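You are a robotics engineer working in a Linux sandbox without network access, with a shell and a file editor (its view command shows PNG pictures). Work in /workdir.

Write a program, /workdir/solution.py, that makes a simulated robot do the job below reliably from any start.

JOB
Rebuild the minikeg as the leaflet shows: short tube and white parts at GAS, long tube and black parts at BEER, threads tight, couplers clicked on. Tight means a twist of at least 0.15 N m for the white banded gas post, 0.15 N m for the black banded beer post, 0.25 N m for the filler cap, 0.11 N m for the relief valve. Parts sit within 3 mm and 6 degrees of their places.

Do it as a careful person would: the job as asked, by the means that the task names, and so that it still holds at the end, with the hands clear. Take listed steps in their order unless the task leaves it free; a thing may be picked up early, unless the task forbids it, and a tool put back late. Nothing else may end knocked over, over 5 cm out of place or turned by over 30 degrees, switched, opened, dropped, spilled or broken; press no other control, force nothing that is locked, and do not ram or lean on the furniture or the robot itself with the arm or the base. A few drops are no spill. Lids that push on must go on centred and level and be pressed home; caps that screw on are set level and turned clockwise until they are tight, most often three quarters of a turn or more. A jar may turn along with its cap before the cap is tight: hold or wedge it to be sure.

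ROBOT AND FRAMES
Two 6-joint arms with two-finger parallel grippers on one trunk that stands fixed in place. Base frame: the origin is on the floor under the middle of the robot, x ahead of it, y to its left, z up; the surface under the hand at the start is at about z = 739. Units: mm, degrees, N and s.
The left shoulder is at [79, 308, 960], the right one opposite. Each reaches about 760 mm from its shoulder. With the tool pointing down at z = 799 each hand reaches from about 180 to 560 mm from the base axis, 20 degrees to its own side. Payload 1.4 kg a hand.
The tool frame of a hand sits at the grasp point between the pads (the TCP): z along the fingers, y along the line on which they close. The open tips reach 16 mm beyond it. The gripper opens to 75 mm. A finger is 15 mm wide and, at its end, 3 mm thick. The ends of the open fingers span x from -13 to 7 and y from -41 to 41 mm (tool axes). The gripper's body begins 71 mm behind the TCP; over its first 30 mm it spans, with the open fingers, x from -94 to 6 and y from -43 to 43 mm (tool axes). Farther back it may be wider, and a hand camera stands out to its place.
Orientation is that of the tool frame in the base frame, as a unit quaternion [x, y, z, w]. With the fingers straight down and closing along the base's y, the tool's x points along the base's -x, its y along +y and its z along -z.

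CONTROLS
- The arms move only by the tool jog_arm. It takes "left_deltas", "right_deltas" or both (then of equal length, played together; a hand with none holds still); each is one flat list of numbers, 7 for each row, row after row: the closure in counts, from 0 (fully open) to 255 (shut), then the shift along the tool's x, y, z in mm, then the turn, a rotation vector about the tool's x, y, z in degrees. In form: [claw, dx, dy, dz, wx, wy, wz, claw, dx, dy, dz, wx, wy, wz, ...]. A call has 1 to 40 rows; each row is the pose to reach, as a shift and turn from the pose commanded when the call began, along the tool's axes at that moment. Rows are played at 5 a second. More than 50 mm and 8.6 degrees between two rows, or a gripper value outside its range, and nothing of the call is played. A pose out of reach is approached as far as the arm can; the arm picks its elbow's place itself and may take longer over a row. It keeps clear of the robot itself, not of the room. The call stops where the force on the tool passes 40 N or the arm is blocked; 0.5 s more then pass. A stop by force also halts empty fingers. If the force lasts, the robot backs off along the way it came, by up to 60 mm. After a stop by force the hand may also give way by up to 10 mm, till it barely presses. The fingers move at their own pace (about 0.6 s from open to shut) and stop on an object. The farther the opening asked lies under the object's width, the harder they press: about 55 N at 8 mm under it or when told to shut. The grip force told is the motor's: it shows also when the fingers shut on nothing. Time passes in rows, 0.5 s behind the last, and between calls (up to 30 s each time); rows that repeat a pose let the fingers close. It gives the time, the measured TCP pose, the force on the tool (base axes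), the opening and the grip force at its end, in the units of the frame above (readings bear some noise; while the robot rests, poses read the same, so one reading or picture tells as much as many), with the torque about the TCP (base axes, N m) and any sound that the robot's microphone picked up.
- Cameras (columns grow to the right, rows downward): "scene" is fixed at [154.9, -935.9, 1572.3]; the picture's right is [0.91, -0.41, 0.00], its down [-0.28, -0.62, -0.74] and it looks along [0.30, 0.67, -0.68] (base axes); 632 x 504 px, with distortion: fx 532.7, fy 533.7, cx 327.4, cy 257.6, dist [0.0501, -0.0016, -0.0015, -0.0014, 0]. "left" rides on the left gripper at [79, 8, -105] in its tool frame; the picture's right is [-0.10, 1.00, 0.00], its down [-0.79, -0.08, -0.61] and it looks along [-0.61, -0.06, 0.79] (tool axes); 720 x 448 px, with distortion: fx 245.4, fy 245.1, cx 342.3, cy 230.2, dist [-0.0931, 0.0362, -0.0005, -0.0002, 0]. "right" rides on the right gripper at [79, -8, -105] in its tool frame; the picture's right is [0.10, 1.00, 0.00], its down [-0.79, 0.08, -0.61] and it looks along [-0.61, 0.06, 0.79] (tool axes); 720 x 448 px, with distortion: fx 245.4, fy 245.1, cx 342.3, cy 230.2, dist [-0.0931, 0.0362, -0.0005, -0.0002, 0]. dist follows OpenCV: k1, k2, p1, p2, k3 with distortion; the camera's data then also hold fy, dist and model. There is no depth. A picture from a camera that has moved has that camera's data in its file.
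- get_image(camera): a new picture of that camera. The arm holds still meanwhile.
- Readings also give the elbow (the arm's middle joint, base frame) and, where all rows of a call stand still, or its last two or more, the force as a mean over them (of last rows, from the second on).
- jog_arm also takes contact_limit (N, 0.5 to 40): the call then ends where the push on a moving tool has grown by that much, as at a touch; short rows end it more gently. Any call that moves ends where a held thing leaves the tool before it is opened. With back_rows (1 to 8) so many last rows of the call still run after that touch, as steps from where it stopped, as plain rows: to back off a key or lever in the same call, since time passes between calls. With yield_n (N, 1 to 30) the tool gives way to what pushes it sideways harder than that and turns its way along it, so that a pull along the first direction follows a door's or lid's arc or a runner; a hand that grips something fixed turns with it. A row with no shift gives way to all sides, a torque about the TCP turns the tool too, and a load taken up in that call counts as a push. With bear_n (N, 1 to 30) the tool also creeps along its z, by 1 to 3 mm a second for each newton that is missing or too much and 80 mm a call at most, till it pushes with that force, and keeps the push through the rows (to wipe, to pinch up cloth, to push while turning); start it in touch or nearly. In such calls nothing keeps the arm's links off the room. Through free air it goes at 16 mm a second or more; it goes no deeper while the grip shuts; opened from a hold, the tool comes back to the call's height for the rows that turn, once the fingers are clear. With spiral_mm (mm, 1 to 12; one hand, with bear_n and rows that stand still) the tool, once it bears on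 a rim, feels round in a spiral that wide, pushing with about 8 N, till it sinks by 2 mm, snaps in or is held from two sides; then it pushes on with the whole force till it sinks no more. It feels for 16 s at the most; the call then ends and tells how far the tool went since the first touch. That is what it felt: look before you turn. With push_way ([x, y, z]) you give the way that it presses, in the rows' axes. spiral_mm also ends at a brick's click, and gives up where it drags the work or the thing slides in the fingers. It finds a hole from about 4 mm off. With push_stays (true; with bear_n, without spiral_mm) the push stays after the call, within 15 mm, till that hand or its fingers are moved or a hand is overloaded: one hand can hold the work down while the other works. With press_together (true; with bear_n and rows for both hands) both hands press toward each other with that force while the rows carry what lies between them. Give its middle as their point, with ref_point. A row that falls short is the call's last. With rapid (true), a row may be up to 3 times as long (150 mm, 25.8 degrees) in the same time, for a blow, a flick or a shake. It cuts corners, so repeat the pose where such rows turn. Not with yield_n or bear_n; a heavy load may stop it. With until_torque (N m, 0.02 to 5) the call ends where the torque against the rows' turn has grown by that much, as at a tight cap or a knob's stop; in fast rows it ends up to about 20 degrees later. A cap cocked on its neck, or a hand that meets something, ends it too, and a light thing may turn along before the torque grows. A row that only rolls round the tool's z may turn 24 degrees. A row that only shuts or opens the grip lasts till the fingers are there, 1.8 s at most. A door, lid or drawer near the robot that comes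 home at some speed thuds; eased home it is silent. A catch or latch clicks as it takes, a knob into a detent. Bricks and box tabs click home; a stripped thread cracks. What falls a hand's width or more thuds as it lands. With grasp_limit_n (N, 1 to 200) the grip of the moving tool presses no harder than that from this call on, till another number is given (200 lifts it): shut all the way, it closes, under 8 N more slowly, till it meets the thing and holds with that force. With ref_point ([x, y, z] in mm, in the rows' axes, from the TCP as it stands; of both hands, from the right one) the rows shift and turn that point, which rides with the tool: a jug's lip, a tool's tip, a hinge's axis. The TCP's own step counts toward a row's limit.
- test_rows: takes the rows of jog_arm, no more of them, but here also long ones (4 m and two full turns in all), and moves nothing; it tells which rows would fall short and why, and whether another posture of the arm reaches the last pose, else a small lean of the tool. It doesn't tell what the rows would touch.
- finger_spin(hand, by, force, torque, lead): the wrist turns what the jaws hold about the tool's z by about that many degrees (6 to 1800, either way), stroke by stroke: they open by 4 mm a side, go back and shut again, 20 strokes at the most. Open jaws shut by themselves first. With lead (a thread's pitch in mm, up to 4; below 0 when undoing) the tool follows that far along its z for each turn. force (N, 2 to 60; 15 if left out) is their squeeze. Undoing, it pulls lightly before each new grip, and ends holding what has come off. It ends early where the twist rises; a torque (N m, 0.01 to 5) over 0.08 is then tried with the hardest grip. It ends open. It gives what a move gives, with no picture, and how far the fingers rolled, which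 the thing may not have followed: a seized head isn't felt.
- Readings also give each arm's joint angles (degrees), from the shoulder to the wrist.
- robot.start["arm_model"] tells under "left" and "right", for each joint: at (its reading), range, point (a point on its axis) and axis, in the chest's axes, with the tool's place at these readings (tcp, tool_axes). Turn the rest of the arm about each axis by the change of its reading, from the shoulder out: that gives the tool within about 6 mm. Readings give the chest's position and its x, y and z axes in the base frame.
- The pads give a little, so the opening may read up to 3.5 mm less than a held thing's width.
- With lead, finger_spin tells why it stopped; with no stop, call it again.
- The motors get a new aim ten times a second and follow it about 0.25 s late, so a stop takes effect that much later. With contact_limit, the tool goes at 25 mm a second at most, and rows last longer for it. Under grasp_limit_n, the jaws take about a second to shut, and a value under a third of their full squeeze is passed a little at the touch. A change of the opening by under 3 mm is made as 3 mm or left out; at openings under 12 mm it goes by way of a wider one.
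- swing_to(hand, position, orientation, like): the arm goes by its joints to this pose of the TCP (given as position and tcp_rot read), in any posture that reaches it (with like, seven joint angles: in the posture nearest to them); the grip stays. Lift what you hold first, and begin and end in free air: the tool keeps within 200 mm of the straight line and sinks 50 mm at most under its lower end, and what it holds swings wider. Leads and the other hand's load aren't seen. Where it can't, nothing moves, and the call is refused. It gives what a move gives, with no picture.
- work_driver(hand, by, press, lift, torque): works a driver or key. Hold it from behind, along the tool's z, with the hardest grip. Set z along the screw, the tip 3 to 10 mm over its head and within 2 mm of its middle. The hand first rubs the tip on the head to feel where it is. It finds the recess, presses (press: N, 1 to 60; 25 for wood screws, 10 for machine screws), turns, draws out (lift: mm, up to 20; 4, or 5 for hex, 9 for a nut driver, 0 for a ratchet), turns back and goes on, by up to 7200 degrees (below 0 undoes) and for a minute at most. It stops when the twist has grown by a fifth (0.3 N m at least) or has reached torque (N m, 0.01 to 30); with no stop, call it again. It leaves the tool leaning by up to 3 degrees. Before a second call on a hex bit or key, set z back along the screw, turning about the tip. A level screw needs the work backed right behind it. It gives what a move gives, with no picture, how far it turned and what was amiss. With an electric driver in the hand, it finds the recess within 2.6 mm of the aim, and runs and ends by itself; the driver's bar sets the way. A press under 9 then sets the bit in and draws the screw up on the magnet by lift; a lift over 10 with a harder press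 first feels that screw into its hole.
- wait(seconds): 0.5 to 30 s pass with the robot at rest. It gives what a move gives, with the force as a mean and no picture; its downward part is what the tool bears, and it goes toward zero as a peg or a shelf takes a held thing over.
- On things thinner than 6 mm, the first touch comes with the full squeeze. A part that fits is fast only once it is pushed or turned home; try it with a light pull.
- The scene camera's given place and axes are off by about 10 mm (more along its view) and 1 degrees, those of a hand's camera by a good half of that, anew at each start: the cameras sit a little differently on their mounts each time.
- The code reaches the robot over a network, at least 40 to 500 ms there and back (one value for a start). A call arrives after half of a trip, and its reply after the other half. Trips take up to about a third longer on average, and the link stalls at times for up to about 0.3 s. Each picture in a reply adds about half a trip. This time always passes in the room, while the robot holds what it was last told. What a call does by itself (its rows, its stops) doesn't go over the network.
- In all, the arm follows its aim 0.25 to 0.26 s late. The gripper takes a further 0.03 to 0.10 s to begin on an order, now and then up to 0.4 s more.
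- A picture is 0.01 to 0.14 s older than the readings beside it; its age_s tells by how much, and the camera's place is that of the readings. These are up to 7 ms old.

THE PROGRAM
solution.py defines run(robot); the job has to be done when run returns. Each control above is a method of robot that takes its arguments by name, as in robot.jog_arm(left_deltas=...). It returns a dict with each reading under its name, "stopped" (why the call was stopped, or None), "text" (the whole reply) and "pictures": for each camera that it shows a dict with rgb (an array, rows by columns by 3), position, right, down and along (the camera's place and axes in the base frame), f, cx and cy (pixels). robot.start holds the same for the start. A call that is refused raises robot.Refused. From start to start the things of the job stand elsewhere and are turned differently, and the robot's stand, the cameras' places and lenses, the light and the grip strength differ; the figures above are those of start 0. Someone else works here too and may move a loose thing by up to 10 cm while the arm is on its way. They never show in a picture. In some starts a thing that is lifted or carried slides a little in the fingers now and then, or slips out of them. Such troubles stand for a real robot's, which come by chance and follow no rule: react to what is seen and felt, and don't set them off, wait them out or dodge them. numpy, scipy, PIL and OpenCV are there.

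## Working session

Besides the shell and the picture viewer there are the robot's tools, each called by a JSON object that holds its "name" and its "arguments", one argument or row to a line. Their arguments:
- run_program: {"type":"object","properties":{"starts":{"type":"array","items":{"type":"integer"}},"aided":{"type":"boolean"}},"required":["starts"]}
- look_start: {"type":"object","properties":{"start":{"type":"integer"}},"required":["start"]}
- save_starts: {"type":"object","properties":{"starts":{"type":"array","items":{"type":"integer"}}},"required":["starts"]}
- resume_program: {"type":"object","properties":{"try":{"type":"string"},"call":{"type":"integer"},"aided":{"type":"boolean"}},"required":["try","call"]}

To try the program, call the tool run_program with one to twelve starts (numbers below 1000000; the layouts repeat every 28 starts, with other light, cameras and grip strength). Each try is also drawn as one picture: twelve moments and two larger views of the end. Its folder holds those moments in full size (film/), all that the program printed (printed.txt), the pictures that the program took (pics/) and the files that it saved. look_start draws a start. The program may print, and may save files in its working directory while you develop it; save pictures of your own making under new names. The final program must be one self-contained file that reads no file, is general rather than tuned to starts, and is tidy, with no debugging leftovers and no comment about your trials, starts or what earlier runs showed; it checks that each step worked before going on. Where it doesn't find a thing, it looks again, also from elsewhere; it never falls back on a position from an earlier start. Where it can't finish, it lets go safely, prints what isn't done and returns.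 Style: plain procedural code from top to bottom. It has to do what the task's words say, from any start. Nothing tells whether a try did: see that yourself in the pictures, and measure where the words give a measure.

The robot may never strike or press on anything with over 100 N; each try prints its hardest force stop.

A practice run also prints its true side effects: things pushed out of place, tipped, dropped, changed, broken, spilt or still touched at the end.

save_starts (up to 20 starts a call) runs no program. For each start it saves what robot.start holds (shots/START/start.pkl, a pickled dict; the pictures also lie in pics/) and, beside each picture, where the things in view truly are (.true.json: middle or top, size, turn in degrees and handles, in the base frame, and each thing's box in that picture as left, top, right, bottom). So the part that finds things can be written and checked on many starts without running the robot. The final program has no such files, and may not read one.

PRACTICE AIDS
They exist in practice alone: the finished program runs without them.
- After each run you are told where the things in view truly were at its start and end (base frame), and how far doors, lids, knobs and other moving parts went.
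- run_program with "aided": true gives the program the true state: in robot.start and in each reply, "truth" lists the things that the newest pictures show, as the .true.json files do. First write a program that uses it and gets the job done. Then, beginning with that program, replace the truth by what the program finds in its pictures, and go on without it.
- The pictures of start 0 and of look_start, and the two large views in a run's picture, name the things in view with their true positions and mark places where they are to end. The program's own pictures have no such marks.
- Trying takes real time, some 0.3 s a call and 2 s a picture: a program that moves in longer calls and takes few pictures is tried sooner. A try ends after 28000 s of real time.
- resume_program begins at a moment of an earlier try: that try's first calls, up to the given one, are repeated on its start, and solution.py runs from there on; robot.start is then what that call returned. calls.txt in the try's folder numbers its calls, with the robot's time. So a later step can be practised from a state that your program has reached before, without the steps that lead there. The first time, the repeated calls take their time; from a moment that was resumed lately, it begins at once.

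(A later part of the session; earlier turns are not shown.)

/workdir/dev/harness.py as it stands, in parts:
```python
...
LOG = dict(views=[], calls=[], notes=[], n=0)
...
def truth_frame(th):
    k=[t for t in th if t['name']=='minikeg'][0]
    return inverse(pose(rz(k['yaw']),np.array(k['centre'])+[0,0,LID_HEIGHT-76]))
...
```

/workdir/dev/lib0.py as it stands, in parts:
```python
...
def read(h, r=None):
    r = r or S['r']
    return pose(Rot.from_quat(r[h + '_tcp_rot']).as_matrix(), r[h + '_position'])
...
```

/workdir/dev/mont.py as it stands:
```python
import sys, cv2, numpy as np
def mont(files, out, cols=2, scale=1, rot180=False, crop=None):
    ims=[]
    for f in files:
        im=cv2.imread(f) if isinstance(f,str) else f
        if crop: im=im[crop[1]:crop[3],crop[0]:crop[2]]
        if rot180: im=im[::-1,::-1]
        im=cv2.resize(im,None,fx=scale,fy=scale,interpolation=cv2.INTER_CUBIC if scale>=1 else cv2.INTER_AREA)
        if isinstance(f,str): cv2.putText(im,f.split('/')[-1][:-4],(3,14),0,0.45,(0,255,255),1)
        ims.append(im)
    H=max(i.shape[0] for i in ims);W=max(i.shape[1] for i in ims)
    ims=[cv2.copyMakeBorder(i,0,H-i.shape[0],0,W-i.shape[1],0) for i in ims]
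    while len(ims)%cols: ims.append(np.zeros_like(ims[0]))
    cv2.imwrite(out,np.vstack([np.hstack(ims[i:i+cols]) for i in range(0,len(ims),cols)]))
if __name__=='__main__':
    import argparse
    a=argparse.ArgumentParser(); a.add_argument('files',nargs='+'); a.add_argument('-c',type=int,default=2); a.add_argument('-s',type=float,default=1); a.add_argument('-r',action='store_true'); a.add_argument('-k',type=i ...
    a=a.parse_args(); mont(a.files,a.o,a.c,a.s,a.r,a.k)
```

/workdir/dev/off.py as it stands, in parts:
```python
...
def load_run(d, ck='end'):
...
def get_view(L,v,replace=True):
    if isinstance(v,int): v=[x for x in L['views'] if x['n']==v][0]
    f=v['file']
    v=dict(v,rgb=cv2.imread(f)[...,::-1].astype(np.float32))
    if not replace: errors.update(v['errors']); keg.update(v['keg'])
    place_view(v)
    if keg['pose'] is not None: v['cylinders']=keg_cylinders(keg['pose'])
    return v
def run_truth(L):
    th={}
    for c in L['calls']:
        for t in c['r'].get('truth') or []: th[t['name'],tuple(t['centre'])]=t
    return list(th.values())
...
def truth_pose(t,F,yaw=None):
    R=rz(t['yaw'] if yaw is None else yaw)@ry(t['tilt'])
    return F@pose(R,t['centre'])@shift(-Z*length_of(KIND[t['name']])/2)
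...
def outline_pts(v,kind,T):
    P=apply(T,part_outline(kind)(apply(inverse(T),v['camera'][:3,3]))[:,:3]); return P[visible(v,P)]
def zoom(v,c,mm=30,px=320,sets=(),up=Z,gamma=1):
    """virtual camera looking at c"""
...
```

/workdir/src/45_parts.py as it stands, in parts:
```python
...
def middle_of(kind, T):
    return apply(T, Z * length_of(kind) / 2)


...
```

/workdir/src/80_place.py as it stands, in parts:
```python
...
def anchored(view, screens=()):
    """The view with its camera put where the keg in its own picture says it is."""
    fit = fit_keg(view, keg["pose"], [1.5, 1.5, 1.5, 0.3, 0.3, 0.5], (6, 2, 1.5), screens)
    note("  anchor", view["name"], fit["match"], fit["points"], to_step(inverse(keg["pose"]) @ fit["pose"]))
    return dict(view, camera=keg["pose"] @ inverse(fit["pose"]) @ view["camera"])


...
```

{"name": "resume_program", "arguments": {
  "try": "runs/016_start4",
  "call": 198,
  "aided": true
}}

```text
start 4: the program ran to its end; ended at 375 s after 54 calls; force stops 0; side effects: none; picture: runs/017_start4/film.png
truly, at the start (base frame, mm): minikeg middle [319.0, 79.0, 818.0], turned -178.0 degrees; short gas tube middle [587.0, 134.0, 768.0], turned 70.0 degrees; poppet valve middle [546.0, 57.0, 756.0], turned -76.0 degrees; long beer tube middle [473.0, 363.0, 813.0], turned -69.0 degrees; poppet valve middle [576.0, 70.0, 756.0], turned 87.0 degrees; sealing ring middle [255.0, -87.0, 746.0], turned 152.0 degrees; white banded gas post middle [447.0, 153.0, 755.0], turned -133.0 degrees; gas coupler middle [435.0, -174.0, 756.0], turned -6.0 degrees; black banded beer post middle [187.0, 10.0, 755.0], turned -20.0 degrees; beer coupler middle [371.0, -296.0, 756.0], turned -163.0 degrees; filler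 cap middle [348.0, -189.0, 756.0], turned -153.0 degrees; relief valve middle [300.0, -77.0, 753.0], turned -157.0 degrees; parts block middle [366.0, 288.0, 751.0], turned -89.0 degrees; tube rack middle [484.0, 333.0, 760.0], turned -69.0 degrees
truly, at the end (base frame, mm): minikeg middle [319.0, 79.0, 818.0], turned -178.0 degrees; long beer tube middle [270.0, 105.0, 823.0], turned -118.0 degrees; poppet valve middle [270.0, 104.0, 895.0], turned 67.0 degrees; sealing ring middle [255.0, -87.0, 746.0], turned 152.0 degrees; white banded gas post middle [365.0, 107.0, 900.0], turned 44.0 degrees; gas coupler middle [435.0, -174.0, 756.0], turned -6.0 degrees; black banded beer post middle [187.0, 10.0, 755.0], turned -20.0 degrees; beer coupler middle [371.0, -296.0, 756.0], turned -163.0 degrees; filler cap middle [348.0, -189.0, 756.0], turned -153.0 degrees; relief valve middle [300.0, -77.0, 753.0], turned -157.0 degrees; parts block middle [366.0, 288.0, 751.0], turned -89.0 degrees; tube rack middle [484.0, 333.0, 760.0], turned -69.0 degrees
cpu 5 real 103 calls 252
```

```bash
cd /workdir && grep -v "anchor" runs/017_start4/notes.txt | cut -c1-140
```

```text
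 198  292.0 DETOUR gas post left -110 4.68 [236.68 430.23 756.33] [ 0.16 -0.99  0.  ]
 205  305.2 pick fit gas post 0.50 396 [-0.37  0.34 -2.87  1.   -0.91  0.23]
 210  312.9 at grasp [-0.3  -0.29  0.09  0.13  0.1   0.01]
 211  314.4 width 24.80 29.30
 212  316.7 lifted 24.80 None
 218  327.3 PLAN gas post left -50 6.55
 224  334.4 pick fit gas post 0.32 497 [ 2.03 -1.07 -0.39 -0.84 -0.14  0.02]
 229  342.2 at grasp [ 0.44 -0.97  0.36  0.05  0.05 -0.46]
 230  343.8 width 24.40 27.10
 231  346.0 lifted 24.40 None
 236  357.0 held fit 0.43 423 [ 1.95 -2.02 -0.7   5.53  0.98  0.  ]
 237  360.1 settle 0.26
 239  360.1 held fit 0.43 427 [-0.41 -0.31 -0.09  1.33 -0.27 -0.  ]
 241  362.8 settle 0.19
 241  362.8  tip [ 0.19  0.   17.86] axis [0.78 1.36] F [1.4, -0.4, -1.3] w 24.40 None []
 241  362.8 TRUTH white banded gas post [-46.95 -26.38  19.5 ] tilt 7 yaw 44.00
 241  362.8 CHECKPOINT lined gas post
 242  364.4 4 tip [ 0.19 -0.41  9.84] axis [0.15 0.46] F [-3.2, -1.0, 0.4] w 24.40 None []
 243  365.9 8 tip [ 0.69 -0.28  7.01] axis [0.02 0.37] F [-2.6, -0.3, 0.4] w 24.40 None []
 244  367.4 12 tip [0.32 0.82 6.71] axis [ 0.04 -0.37] F [-2.5, -0.3, 4.0] w 24.40 None []
 245  368.9 15 tip [0.15 0.89 6.29] axis [-0.26 -0.67] F [-1.7, -0.8, 3.7] w 24.40 None []
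 247  368.9 held fit 0.58 425 [-0.51 -0.12  0.37  2.64 -3.44  0.03]
 247  368.9  tip [-0.6   0.11  6.7 ] axis [3.3 1.8] F [-1.7, -0.8, 3.7] w 24.40 None []
 247  368.9 TRUTH white banded gas post [-46.95 -26.38   9.5 ] tilt 4 yaw 45.00
 247  368.9 CHECKPOINT down gas post
 252  374.1 TRUTH white banded gas post [-46.95 -26.38   8.5 ] tilt 6 yaw 44.00
 252  374.1 CHECKPOINT done gas post
 252  374.1 CHECKPOINT end
```

```bash
cd /workdir && cat >> dev/harness.py <<'E'
_fit_part=fit_part
def fit_part(views,kind,T,spread,reaches,*a,**k):
    f=_fit_part(views,kind,T,spread,reaches,*a,**k)
    LOG.setdefault('fits',[]).append(dict(n=LOG['n'],views=[(v['n'],v['camera']) for v in views],kind=kind,start=T,spread=spread,reaches=reaches,fit=f))
    return f
E
cat > dev/v3.py <<'E'
exec(open('/workdir/dev/off.py').read())
L=load_run('017_start4'); ims=[]
for ns in ((202,205),(221,224),(235,236),(246,247)):
    vs=[get_view(L,n) for n in ns]
    t=[t for v in vs for t in v['truth'] if 'gas post' in t['name']][0]; F=truth_frame(run_truth(L))
    if ns[0]>230: vs=[anchored(v) for v in vs]
    T=truth_pose(t,F); f=fit_part(vs,'gas post',T,[2,2,2,4,4,4],(8,4,2)); print(t,f['match'],f['moved'])
    ims+=[zoom(v,middle_of('gas post',T),32,380,[outline_pts(v,'gas post',f['pose'])[::2]]) for v in vs]
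mont(ims,'tmp/a.png',4)
E
OMP_NUM_THREADS=1 python3 dev/v3.py
```

```text
{'name': 'white banded gas post', 'centre': [447.0, 153.0, 755.0], 'size': [26.0, 26.0, 41.0], 'yaw': -133.0, 'tilt': 90, 'foot_top_z': [742.0, 768.0]} 0.4919053999164655 [-0.6   0.53 -2.72  0.37 -0.33  0.24]
{'name': 'white banded gas post', 'centre': [258.0, 403.0, 755.0], 'size': [26.0, 26.0, 41.0], 'yaw': -7.0, 'tilt': 100, 'foot_top_z': [734.0, 775.0]} 0.20793212001460665 [ 0.69 -0.79 -1.33  0.13  0.13  0.66]
{'name': 'white banded gas post', 'centre': [366.0, 106.0, 938.0], 'size': [26.0, 26.0, 41.0], 'yaw': 44.0, 'tilt': 12, 'foot_top_z': [915.0, 962.0]} 0.4636466962203167 [ 0.53  0.04 -0.23 -0.8  -0.87  0.25]
{'name': 'white banded gas post', 'centre': [365.0, 107.0, 901.0], 'size': [26.0, 26.0, 41.0], 'yaw': 45.0, 'tilt': 4, 'foot_top_z': [879.0, 922.0]} 0.5764105517369904 [-0.14  0.44 -1.39  1.04 -0.98 -0.  ]
```

View /workdir/tmp/a.png

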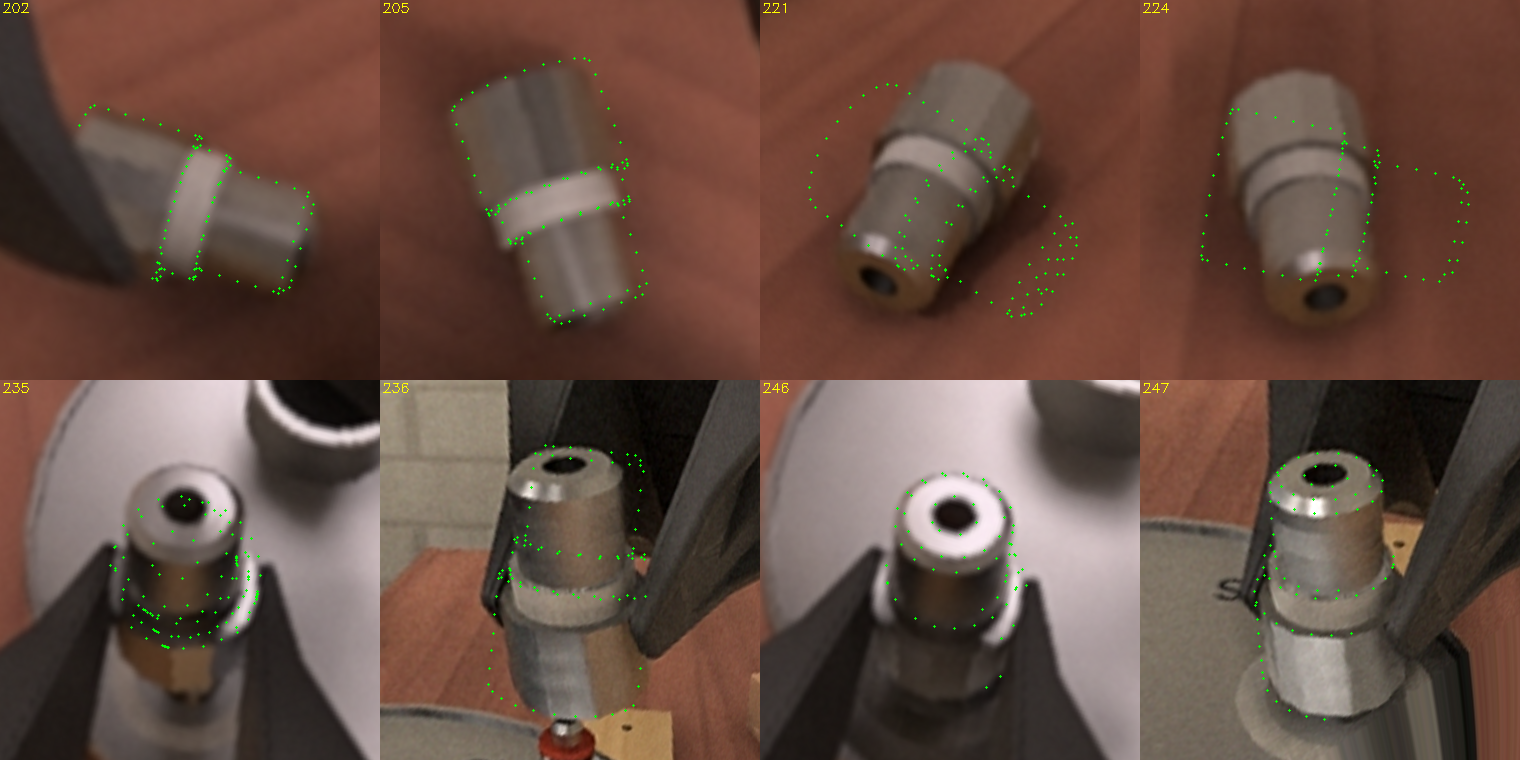

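```bash
cd /workdir; ls; ls src dev runs; wc -l src/* dev/*; cat src/10_geometry.py src/20_hand.py src/30_edges.py
```

```text
__pycache__
dev
pics
runs
shots
solution.py
src
start0
tmp
dev:
ba.py
c1.py
c2.py
e1.py
e2.py
e3.py
e4.py
e5.py
e6.py
e7.py
ed.py
f1.py
fitk.py
fr.py
harness.py
k1.py
k2.py
lib0.py
m1.py
m2.py
m3.py
m4.py
m5.py
mk.sh
mont.py
n1.py
off.py
p1.py
plot.py
s1.py
s2.py
s3.py
t1.py
v1.py
v2.py
v3.py

runs:
003_start7
004_start7
005_start7
006_start1
006_start6
006_start9
007_start1
008_start1
008_start6
008_start9
009_start1
010_start1
011_start0
012_start1
012_start10
012_start11
012_start12
012_start2
012_start3
012_start4
012_start5
012_start6
012_start7
012_start8
012_start9
013_start5
013_start8
014_start5
015_start5
016_start4
016_start5
016_start8
017_start4

src:
10_geometry.py
20_hand.py
30_edges.py
40_keg.py
45_parts.py
50_motion.py
60_survey.py
70_pick.py
80_place.py
   151 src/10_geometry.py
    96 src/20_hand.py
   142 src/30_edges.py
   125 src/40_keg.py
    96 src/45_parts.py
   266 src/50_motion.py
   112 src/60_survey.py
   189 src/70_pick.py
    80 src/80_place.py
    70 dev/ba.py
    28 dev/c1.py
    33 dev/c2.py
    15 dev/e1.py
    23 dev/e2.py
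    24 dev/e3.py
    11 dev/e4.py
    24 dev/e5.py
    12 dev/e6.py
    24 dev/e7.py
     4 dev/ed.py
    60 dev/f1.py
    36 dev/fitk.py
    14 dev/fr.py
    98 dev/harness.py
    36 dev/k1.py
    44 dev/k2.py
   122 dev/lib0.py
     5 dev/m1.py
     7 dev/m2.py
    15 dev/m3.py
    16 dev/m4.py
     3 dev/m5.py
     3 dev/mk.sh
    18 dev/mont.py
    17 dev/n1.py
    67 dev/off.py
    12 dev/p1.py
    16 dev/plot.py
    13 dev/s1.py
    21 dev/s2.py
    35 dev/s3.py
    10 dev/t1.py
    11 dev/v1.py
    17 dev/v2.py
     9 dev/v3.py
  2230 total
import itertools

import cv2
import numpy as np
from scipy.spatial import ConvexHull
from scipy.spatial.transform import Rotation

HANDS = ("left", "right")
OTHER = {"left": "right", "right": "left"}
MIRROR = {"left": -1, "right": 1}
X, Y, Z = np.eye(3)
RANDOM = np.random.default_rng(0)


# ---------------------------------------------------------------- geometry

def unit(v):
    v = np.asarray(v, float)
    return v / (np.linalg.norm(v, axis=-1, keepdims=True) + 1e-12)


def norm(v):
    return np.linalg.norm(v, axis=-1)


def cos_sin(degrees):
    return np.cos(np.radians(degrees)), np.sin(np.radians(degrees))


def rx(degrees):
    c, s = cos_sin(degrees)
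    return np.array([[1, 0, 0], [0, c, -s], [0, s, c]])


def ry(degrees):
    c, s = cos_sin(degrees)
    return np.array([[c, 0, s], [0, 1, 0], [-s, 0, c]])


def rz(degrees):
    c, s = cos_sin(degrees)
    return np.array([[c, -s, 0], [s, c, 0], [0, 0, 1]])


def pose(R=np.eye(3), p=(0, 0, 0)):
    T = np.eye(4)
    T[:3, :3], T[:3, 3] = R, p
    return T


def shift(p):
    return pose(p=p)


def inverse(T):
    return pose(T[:3, :3].T, -T[:3, :3].T @ T[:3, 3])


def apply(T, points):
    return np.asarray(points, float) @ T[:3, :3].T + T[:3, 3]


def from_step(step):
    """The pose for a shift in mm and a rotation vector in degrees."""
    return pose(cv2.Rodrigues(np.radians(np.asarray(step[3:], float)))[0], step[:3])


def to_step(T):
    return np.r_[T[:3, 3], Rotation.from_matrix(T[:3, :3]).as_rotvec(degrees=True)]


def heading(v):
    return np.degrees(np.arctan2(v[1], v[0]))


def angle(a, b):
    return np.degrees(np.arccos(np.clip(unit(a) @ unit(b), -1, 1)))


def wrap(degrees):
    return (degrees + 180) % 360 - 180


def turn_onto(a, b):
    """The least rotation that takes direction a to direction b."""
    return from_step(np.r_[0, 0, 0, unit(np.cross(a, b)) * angle(a, b)])[:3, :3]


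def corners(xs, ys, zs):
    return np.array(list(itertools.product(xs, ys, zs)), float)


# ---------------------------------------------------------------- kinematics

# Joint angles are counted as on the right arm; the left arm is its mirror image.
ARM_BASE = {"left": np.array([60, 300, 960.0]), "right": np.array([60, -300, 960.0])}
SHOULDER, UPPER_ARM, FOREARM, FOREARM_BEND, WRIST = 20.0, 264.0, 252.24, 13.76, 74.0
WRIST_TO_TCP = np.array([44.0, 0.0, 166.4])
JOINT_MIN = np.array([-120, -45, 26, -88, -80, -118.0])
JOINT_MAX = np.array([120, 118, 172, 88, 80, 118.0])
LINK_WEIGHTS = np.array([14.4, 9.6, 4.6, 3.9, 6.9])


def chain(hand, q):
    """The tool's pose, and a point and the axis of each joint."""
    base = rz(q[0])
    shoulder = ARM_BASE[hand] + base[:, 0] * SHOULDER
    elbow = shoulder + base @ ry(q[1])[:, 2] * UPPER_ARM
    wrist = elbow + base @ ry(q[1] + q[2] - FOREARM_BEND)[:, 2] * FOREARM
    link = base @ ry(q[1] + q[2] + q[3])
    cuff = wrist + link[:, 2] * WRIST
    R = link @ rx(q[4]) @ rz(q[5])
    points = np.array([ARM_BASE[hand], shoulder, elbow, wrist, cuff, cuff])
    axes = np.array([Z, base[:, 1], base[:, 1], base[:, 1], link[:, 0], R[:, 2]])
    return pose(R, cuff + R @ WRIST_TO_TCP), points, axes


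def forward(hand, q):
    return chain(hand, q)[0]


def within_limits(q, margin):
    return np.all(q > JOINT_MIN + margin) and np.all(q < JOINT_MAX - margin)


def solve(hand, T):
    """Joint angles for a tool pose, or None if the arm is too short."""
    cuff = T[:3, 3] - T[:3, :3] @ WRIST_TO_TCP - ARM_BASE[hand]
    q1 = heading(cuff)
    R = rz(-q1) @ T[:3, :3]
    pitch = np.degrees(np.arctan2(R[0, 2], R[2, 2])) % 360
    q5 = np.degrees(np.arcsin(np.clip(-R[1, 2], -1, 1)))
    q6 = heading((ry(pitch) @ rx(q5)).T @ R[:, 0])
    c, s = cos_sin(pitch)
    out, up = np.hypot(*cuff[:2]) - SHOULDER - WRIST * s, cuff[2] - WRIST * c
    cosine = (out ** 2 + up ** 2 - UPPER_ARM ** 2 - FOREARM ** 2) / (2 * UPPER_ARM * FOREARM)
    if abs(cosine) >= 1:
        return None
    bend = np.arccos(cosine)
    q2 = np.degrees(np.arctan2(out, up) - np.arctan2(FOREARM * np.sin(bend), UPPER_ARM + FOREARM * cosine))
    q3 = np.degrees(bend) + FOREARM_BEND
    return np.array([q1, q2, q3, pitch - q2 - q3, q5, q6])


def gravity_torque(hand, q):
    T, points, axes = chain(hand, q)
    middles = np.vstack([(points[1:4] + points[2:5]) / 2, points[4] + np.outer([30, 80], T[:3, 2])])
    arms = middles[None] - points[:, None]
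    lever = arms[..., 0] * axes[:, 1:2] - arms[..., 1] * axes[:, 0:1]
    return np.triu(lever, -1) @ LINK_WEIGHTS / 1000


# ---------------------------------------------------------------- the hands and where they truly are

CAMERA_MOUNT = {"left": from_step([78.93, 7.53, -103.81, -28.44, -31.41, 91.75]),
                "right": from_step([78.15, -6.80, -104.14, -30.55, -27.73, 81.10])}
# Sections through a finger in tool axes: z, front x, back x, thickness.
FINGER = np.array([[16.3, 4.3, -10.8, 3.4], [6.3, 4.7, -19.8, 4.9], [-3.7, 5.1, -26.5, 6.2], [-13.7, 5.6, -32.9, 7.9],
                   [-23.7, 6.0, -39.3, 11.8], [-33.7, 6.4, -45.9, 15.4], [-43.7, 6.8, -53.2, 19.2], [-53.7, 7.2, -70.0, 22.6]])
# An arm's errors, six numbers each: joint offsets, joint sag per N m, the step of its foot, the step of its camera.
ERROR_MEAN = np.array([[0, 0, 0, 2.2, 0, 0], [0, 0.04, 0.1, 0.3, 0.3, 0], [0] * 6, [0] * 6])
ERROR_SPREAD = np.array([[1, 1, 1, 2, 2, 2.5], [0.001, 0.02, 0.08, 0.3, 0.3, 0.001], [3, 3, 3, 0.5, 1, 0.01],
                         [3.5, 3.5, 7.5, 0.45, 0.45, 0.45]])
errors = {hand: ERROR_MEAN.copy() for hand in HANDS}


def tool_at(hand, q, error=None):
    """Where the tool truly is when the motors read q."""
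    offset, sag, foot, _ = errors[hand] if error is None else error
    return shift(ARM_BASE[hand]) @ from_step(foot) @ shift(-ARM_BASE[hand]) @ forward(hand, q + offset + sag * gravity_torque(hand, q))


def joints_for(hand, T, margin=6.0):
    """What the motors read when the tool truly is at T, or None if that is out of reach."""
    offset, sag, foot, _ = errors[hand]
    q = solve(hand, shift(ARM_BASE[hand]) @ inverse(from_step(foot)) @ shift(-ARM_BASE[hand]) @ T)
    if q is None or not within_limits(q, margin - 8):
        return None
    q = q - offset - sag * gravity_torque(hand, q - offset)
    return q if within_limits(q, margin) else None


def mount(hand, error=None):
    return CAMERA_MOUNT[hand] @ from_step((errors[hand] if error is None else error)[3])


def finger_piece(first, last, side):
    return np.vstack([corners((front, back), (0, side * thick), [z]) for z, front, back, thick in FINGER[first:last + 1]])


# Convex pieces of a hand: the side of the finger that they ride on (0: none), and their corners.
HAND_PIECES = [(side, piece) for side in (-1, 1) for piece in
               (finger_piece(0, 3, side), finger_piece(3, 7, side), corners((-94, 8), (0, side * 27), (-71, -53)))]
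HAND_PIECES += [(0, corners((-94, 8), (-43, 43), (-101, -60))), (0, corners((-74, -14), (-30, 30), (-200, -101))),
                (0, corners((-14, 70), (-12, 12), (-125, -112))), (0, corners((68, 106), (-24, 24), (-134, -96)))]
HAND_PLANES = [(side, np.unique(ConvexHull(piece).equations.round(5), axis=0)) for side, piece in HAND_PIECES]


def hand_hulls(tool, gap, margin):
    return [(tool @ shift(Y * side * gap / 2), planes, margin) for side, planes in HAND_PLANES]


def finger_outline(hand, gap):
    """The fingers' edges as the hand's own camera sees them."""
    rows = [line([7.5, MIRROR[hand] * -10 - 8, -60.2], [7.5, MIRROR[hand] * -10 + 8, -60.2], -1, 1.5)] if gap > 70 else []
    for side in (-1, 1):
        z, front, back, thick = FINGER.T
        outer = np.c_[front, side * (gap / 2 + thick), z]
        inner = np.c_[back, side * (gap / 2 + 1.3) + 0 * z, z]
        rows += [line(a, b, -side) for a, b in zip(outer, outer[1:])]
        rows += [line(a, b, side) for a, b in zip(inner, inner[1:-1]) if gap > 30]
        rows.append(line([front[0], side * (gap / 2 + 1.2) - 0.5, z[0]], [front[0], side * (gap / 2 + 1.2) + 0.5, z[0]], -1, 0.3))
    return np.vstack(rows)


def make_view(name, picture, joints, gaps):
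    """A picture together with the arms' state when it was taken."""
    U, _, V = np.linalg.svd(np.c_[picture["right"], picture["down"], picture["along"]])
    view = dict(name=name, rgb=picture["rgb"].astype(np.float32), camera=pose(U @ V, picture["position"]), cylinders=[],
                lens={key: np.asarray(picture[key], float) for key in ("f", "fy", "cx", "cy", "dist")}, q=joints, gap=gaps)
    view["faint"] = 2.0 + 0.04 * float(np.median(view["rgb"][::8, ::8]))
    return place_view(view)


def place_view(view):
    """Puts the view's camera and the hands that block it where the calibration says they were."""
    view["hulls"] = []
    for hand in HANDS:
        tool = tool_at(hand, view["q"][hand])
        if hand == view["name"]:
            view["camera"] = tool @ mount(hand)
            view["hulls"] += hand_hulls(tool, view["gap"][hand], 0.5)[:-2]
        else:
            view["hulls"] += hand_hulls(tool, view["gap"][hand], 1.0)
    return view


def read_joints(hand, readings):
    """The motors' angles, sharpened by the tool pose that is read with them."""
    a, sign = readings[hand + "_joint angles"], MIRROR[hand]
    q = np.array([sign * a[0], a[1], a[3], a[4], sign * (a[5] - 90), sign * a[6]])
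    T, points, axes = chain(hand, q)
    J = np.r_[np.radians(np.cross(axes, T[:3, 3] - points)).T, axes.T, np.eye(6)]
    turn = Rotation.from_quat(readings[hand + "_tcp_rot"]) * Rotation.from_matrix(T[:3, :3].T)
    miss = np.r_[readings[hand + "_position"] - T[:3, 3], turn.as_rotvec(degrees=True), np.zeros(6)]
    return q + np.linalg.lstsq(J, miss, rcond=None)[0]


# ---------------------------------------------------------------- fitting outlines to pictures

def project(lens, camera, points):
    """Pixels of points; those behind the camera land far outside the picture."""
    local = (points - camera[:3, 3]) @ camera[:3, :3]
    depth = np.maximum(local[..., 2], 0.01)
    x, y = local[..., 0] / depth, local[..., 1] / depth
    k1, k2, p1, p2 = lens["dist"][:4]
    r = np.minimum(x * x + y * y, 6)
    scale = 1 + k1 * r + k2 * r * r + 2 * p1 * np.clip(y, -3, 3) + 2 * p2 * np.clip(x, -3, 3)
    return np.stack([lens["cx"] + lens["f"] * (x * scale + p2 * r), lens["cy"] + lens["fy"] * (y * scale + p1 * r)], -1)


def pixels(view, points):
    return project(view["lens"], view["camera"], np.asarray(points, float))


def rays(view, uv):
    lens = view["lens"]
    K = np.array([[lens["f"], 0, lens["cx"]], [0, lens["fy"], lens["cy"]], [0, 0, 1]])
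    flat = cv2.undistortPointsIter(np.asarray(uv, float).reshape(-1, 1, 2), K, lens["dist"], None, None, (3, 20, 1e-4))
    return unit(np.c_[flat[:, 0], np.ones(len(flat))] @ view["camera"][:3, :3].T)


def in_frame(view, uv, border=4):
    height, width = view["rgb"].shape[:2]
    return (uv.min(-1) > border) & (uv[..., 0] < width - 1 - border) & (uv[..., 1] < height - 1 - border)


def sample(image, uv, how=cv2.INTER_LINEAR):
    return cv2.remap(image, np.clip(uv, -9, 3000).astype(np.float32), None, how, borderMode=cv2.BORDER_REPLICATE)


def behind_cylinder(points, eye, radius, low, high):
    """Which points an upright cylinder round the origin hides from the eye."""
    way = eye - points
    rise = np.where(np.abs(way[:, 2]) < 1e-6, 1e-6, way[:, 2])
    a, b = (low - points[:, 2]) / rise, (high - points[:, 2]) / rise
    first, last = np.maximum(np.minimum(a, b), 0), np.minimum(np.maximum(a, b), 1)
    nearest = -(points[:, :2] * way[:, :2]).sum(1) / ((way[:, :2] ** 2).sum(1) + 1e-9)
    nearest = np.clip(nearest, first, last)
    return (last > first) & (norm(points[:, :2] + nearest[:, None] * way[:, :2]) < radius)


def behind_hull(points, eye, planes, margin):
    """Which points a convex body, grown by the margin, hides from the eye."""
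    outside = points @ planes[:, :3].T + planes[:, 3] - margin
    rate = (eye - points) @ planes[:, :3].T + 1e-9
    crossing = -outside / rate
    return np.where(rate < 0, crossing, 0).max(1, initial=0) < np.where(rate > 0, crossing, 1).min(1, initial=1)


def visible(view, points):
    """Which points the view shows, given the hands and the round bodies that stand in the way."""
    eye = view["camera"][:3, 3]
    seen = in_frame(view, pixels(view, points))
    for T, planes, margin in view["hulls"]:
        back = inverse(T)
        seen &= ~behind_hull(apply(back, points), apply(back, eye), planes, margin)
    for T, radius, low, high in view["cylinders"]:
        back = inverse(T)
        seen &= ~behind_cylinder(apply(back, points), apply(back, eye), radius, low, high)
    return seen


def circle(radius, centre=(0, 0, 0), contrast=0, spacing=2.5):
    """Outline rows: point, tangent, contrast (1: darker inside, -1: lighter inside, 0: either)."""
    c, s = cos_sin(np.linspace(0, 360, max(8, int(2 * np.pi * radius / spacing)), endpoint=False))
    return np.c_[np.c_[c, s, 0 * c] * radius + centre, -s, c, 0 * c, np.full(len(c), contrast)]


def line(a, b, contrast=0, spacing=2.5):
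    a, b = np.asarray(a, float), np.asarray(b, float)
    n = max(1, int(round(norm(b - a) / spacing)))
    return np.c_[a + np.outer((np.arange(n) + 0.5) / n, b - a), np.tile(np.r_[unit(b - a), contrast], (n, 1))]


def find_edges(view, outline, T, moves, offsets):
    """For each visible outline point: how the moves shift it across the outline, and the edges met on that line."""
    rows = outline(apply(inverse(T), view["camera"][:3, 3]))
    rows = rows[visible(view, apply(T, rows[:, :3]))]
    if not len(rows):
        return np.zeros((0, len(moves))), np.zeros((0, len(offsets)))
    uv = pixels(view, apply(T, rows[:, :3]))
    along = pixels(view, apply(T, rows[:, :3] + 0.05 * rows[:, 3:6])) - uv
    across = unit(np.c_[-along[:, 1], along[:, 0]])
    shifts = [((pixels(view, apply(T @ from_step(move * 0.01), rows[:, :3])) - uv) * across).sum(1) * 100 for move in moves]
    stride = int(round(1 / (offsets[1] - offsets[0])))
    span = np.linspace(offsets[0] - 0.5, offsets[-1] + 0.5, len(offsets) + stride)
    strip = sample(view["rgb"], uv[:, None] + across[:, None] * span[None, :, None], cv2.INTER_CUBIC)
    change = strip[:, stride:] - strip[:, :-stride]
    grey = change.mean(2)
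    either = np.hypot(grey, 1.3 * norm(change - grey[..., None]))
    strength = np.where(rows[:, 6:] == 0, either, np.maximum(grey * rows[:, 6:], 0))
    peaks = np.zeros_like(strength)
    middle = strength[:, 1:-1]
    peaks[:, 1:-1] = middle * ((middle > strength[:, :-2]) & (middle >= strength[:, 2:]))
    return np.array(shifts).T, peaks ** 2 / (peaks ** 2 + view["faint"] ** 2)


def fit_outline(views, outline, T, moves, reaches, tries=1500):
    """Moves the pose T till its outline lies on edges in the views.

    Each row of moves is one standard deviation of a freedom, in the axes of T; reaches are search widths in pixels.
    Gives the pose, the share of the outline that found an edge, the number of points seen, and the information matrix.
    """
    moves = np.asarray(moves, float)
    x = np.zeros(len(moves))
    for reach in reaches:
        offsets = np.arange(-reach, reach + 0.01, 0.25 if reach <= 4 else 0.5)
        found = [find_edges(view, outline, T @ from_step(x @ moves), moves, offsets) for view in views]
        J, edges = np.vstack([f[0] for f in found]), np.vstack([f[1] for f in found])
        if len(J) < 8:
            return dict(pose=T, match=0.0, points=len(J), information=np.zeros((len(x), len(x))), moved=x)
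        index = np.arange(len(J))
        pairs = (J[:, :, None] * J[:, None, :]).reshape(len(J), -1)

        def columns(steps):
            return np.clip(np.rint((steps @ J.T + reach) / (offsets[1] - offsets[0])), 0, len(offsets) - 1).astype(int)

        def merit(steps):
            return np.log(density + 0.25)[index, columns(steps)].sum(1) - ((steps + x) ** 2).sum(1)

        spread = np.linalg.inv(np.eye(len(x)) + J.T @ J / len(J) * len(x) * 4 / reach ** 2)
        steps = RANDOM.normal(size=(tries if reach > 2 else 1, len(x))) @ np.linalg.cholesky(spread).T
        steps[0] = 0
        for width in (max(reach / 6, 0.8), max(reach / 12, 0.55)):
            kernel = np.exp(-0.5 * ((offsets[:, None] - offsets) / width) ** 2)
            density = edges @ kernel
            target = (edges * offsets) @ kernel / (density + 1e-9)
            steps = steps[np.argsort(-merit(steps))[:24]]
            for _ in range(6):
                at = columns(steps)
                weight = (density / (density + 0.25))[index, at] / (2 * width ** 2)
                H = (weight @ pairs).reshape(-1, len(x), len(x))
                steps = np.linalg.solve(H + np.eye(len(x)), ((weight * target[index, at]) @ J - x)[..., None])[..., 0]
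        best = np.argmax(merit(steps))
        x = x + steps[best]
    match = np.minimum(density[index, columns(steps[best])], 1).mean()
    return dict(pose=T @ from_step(x @ moves), match=match, points=len(J), information=H[best], moved=x)
```

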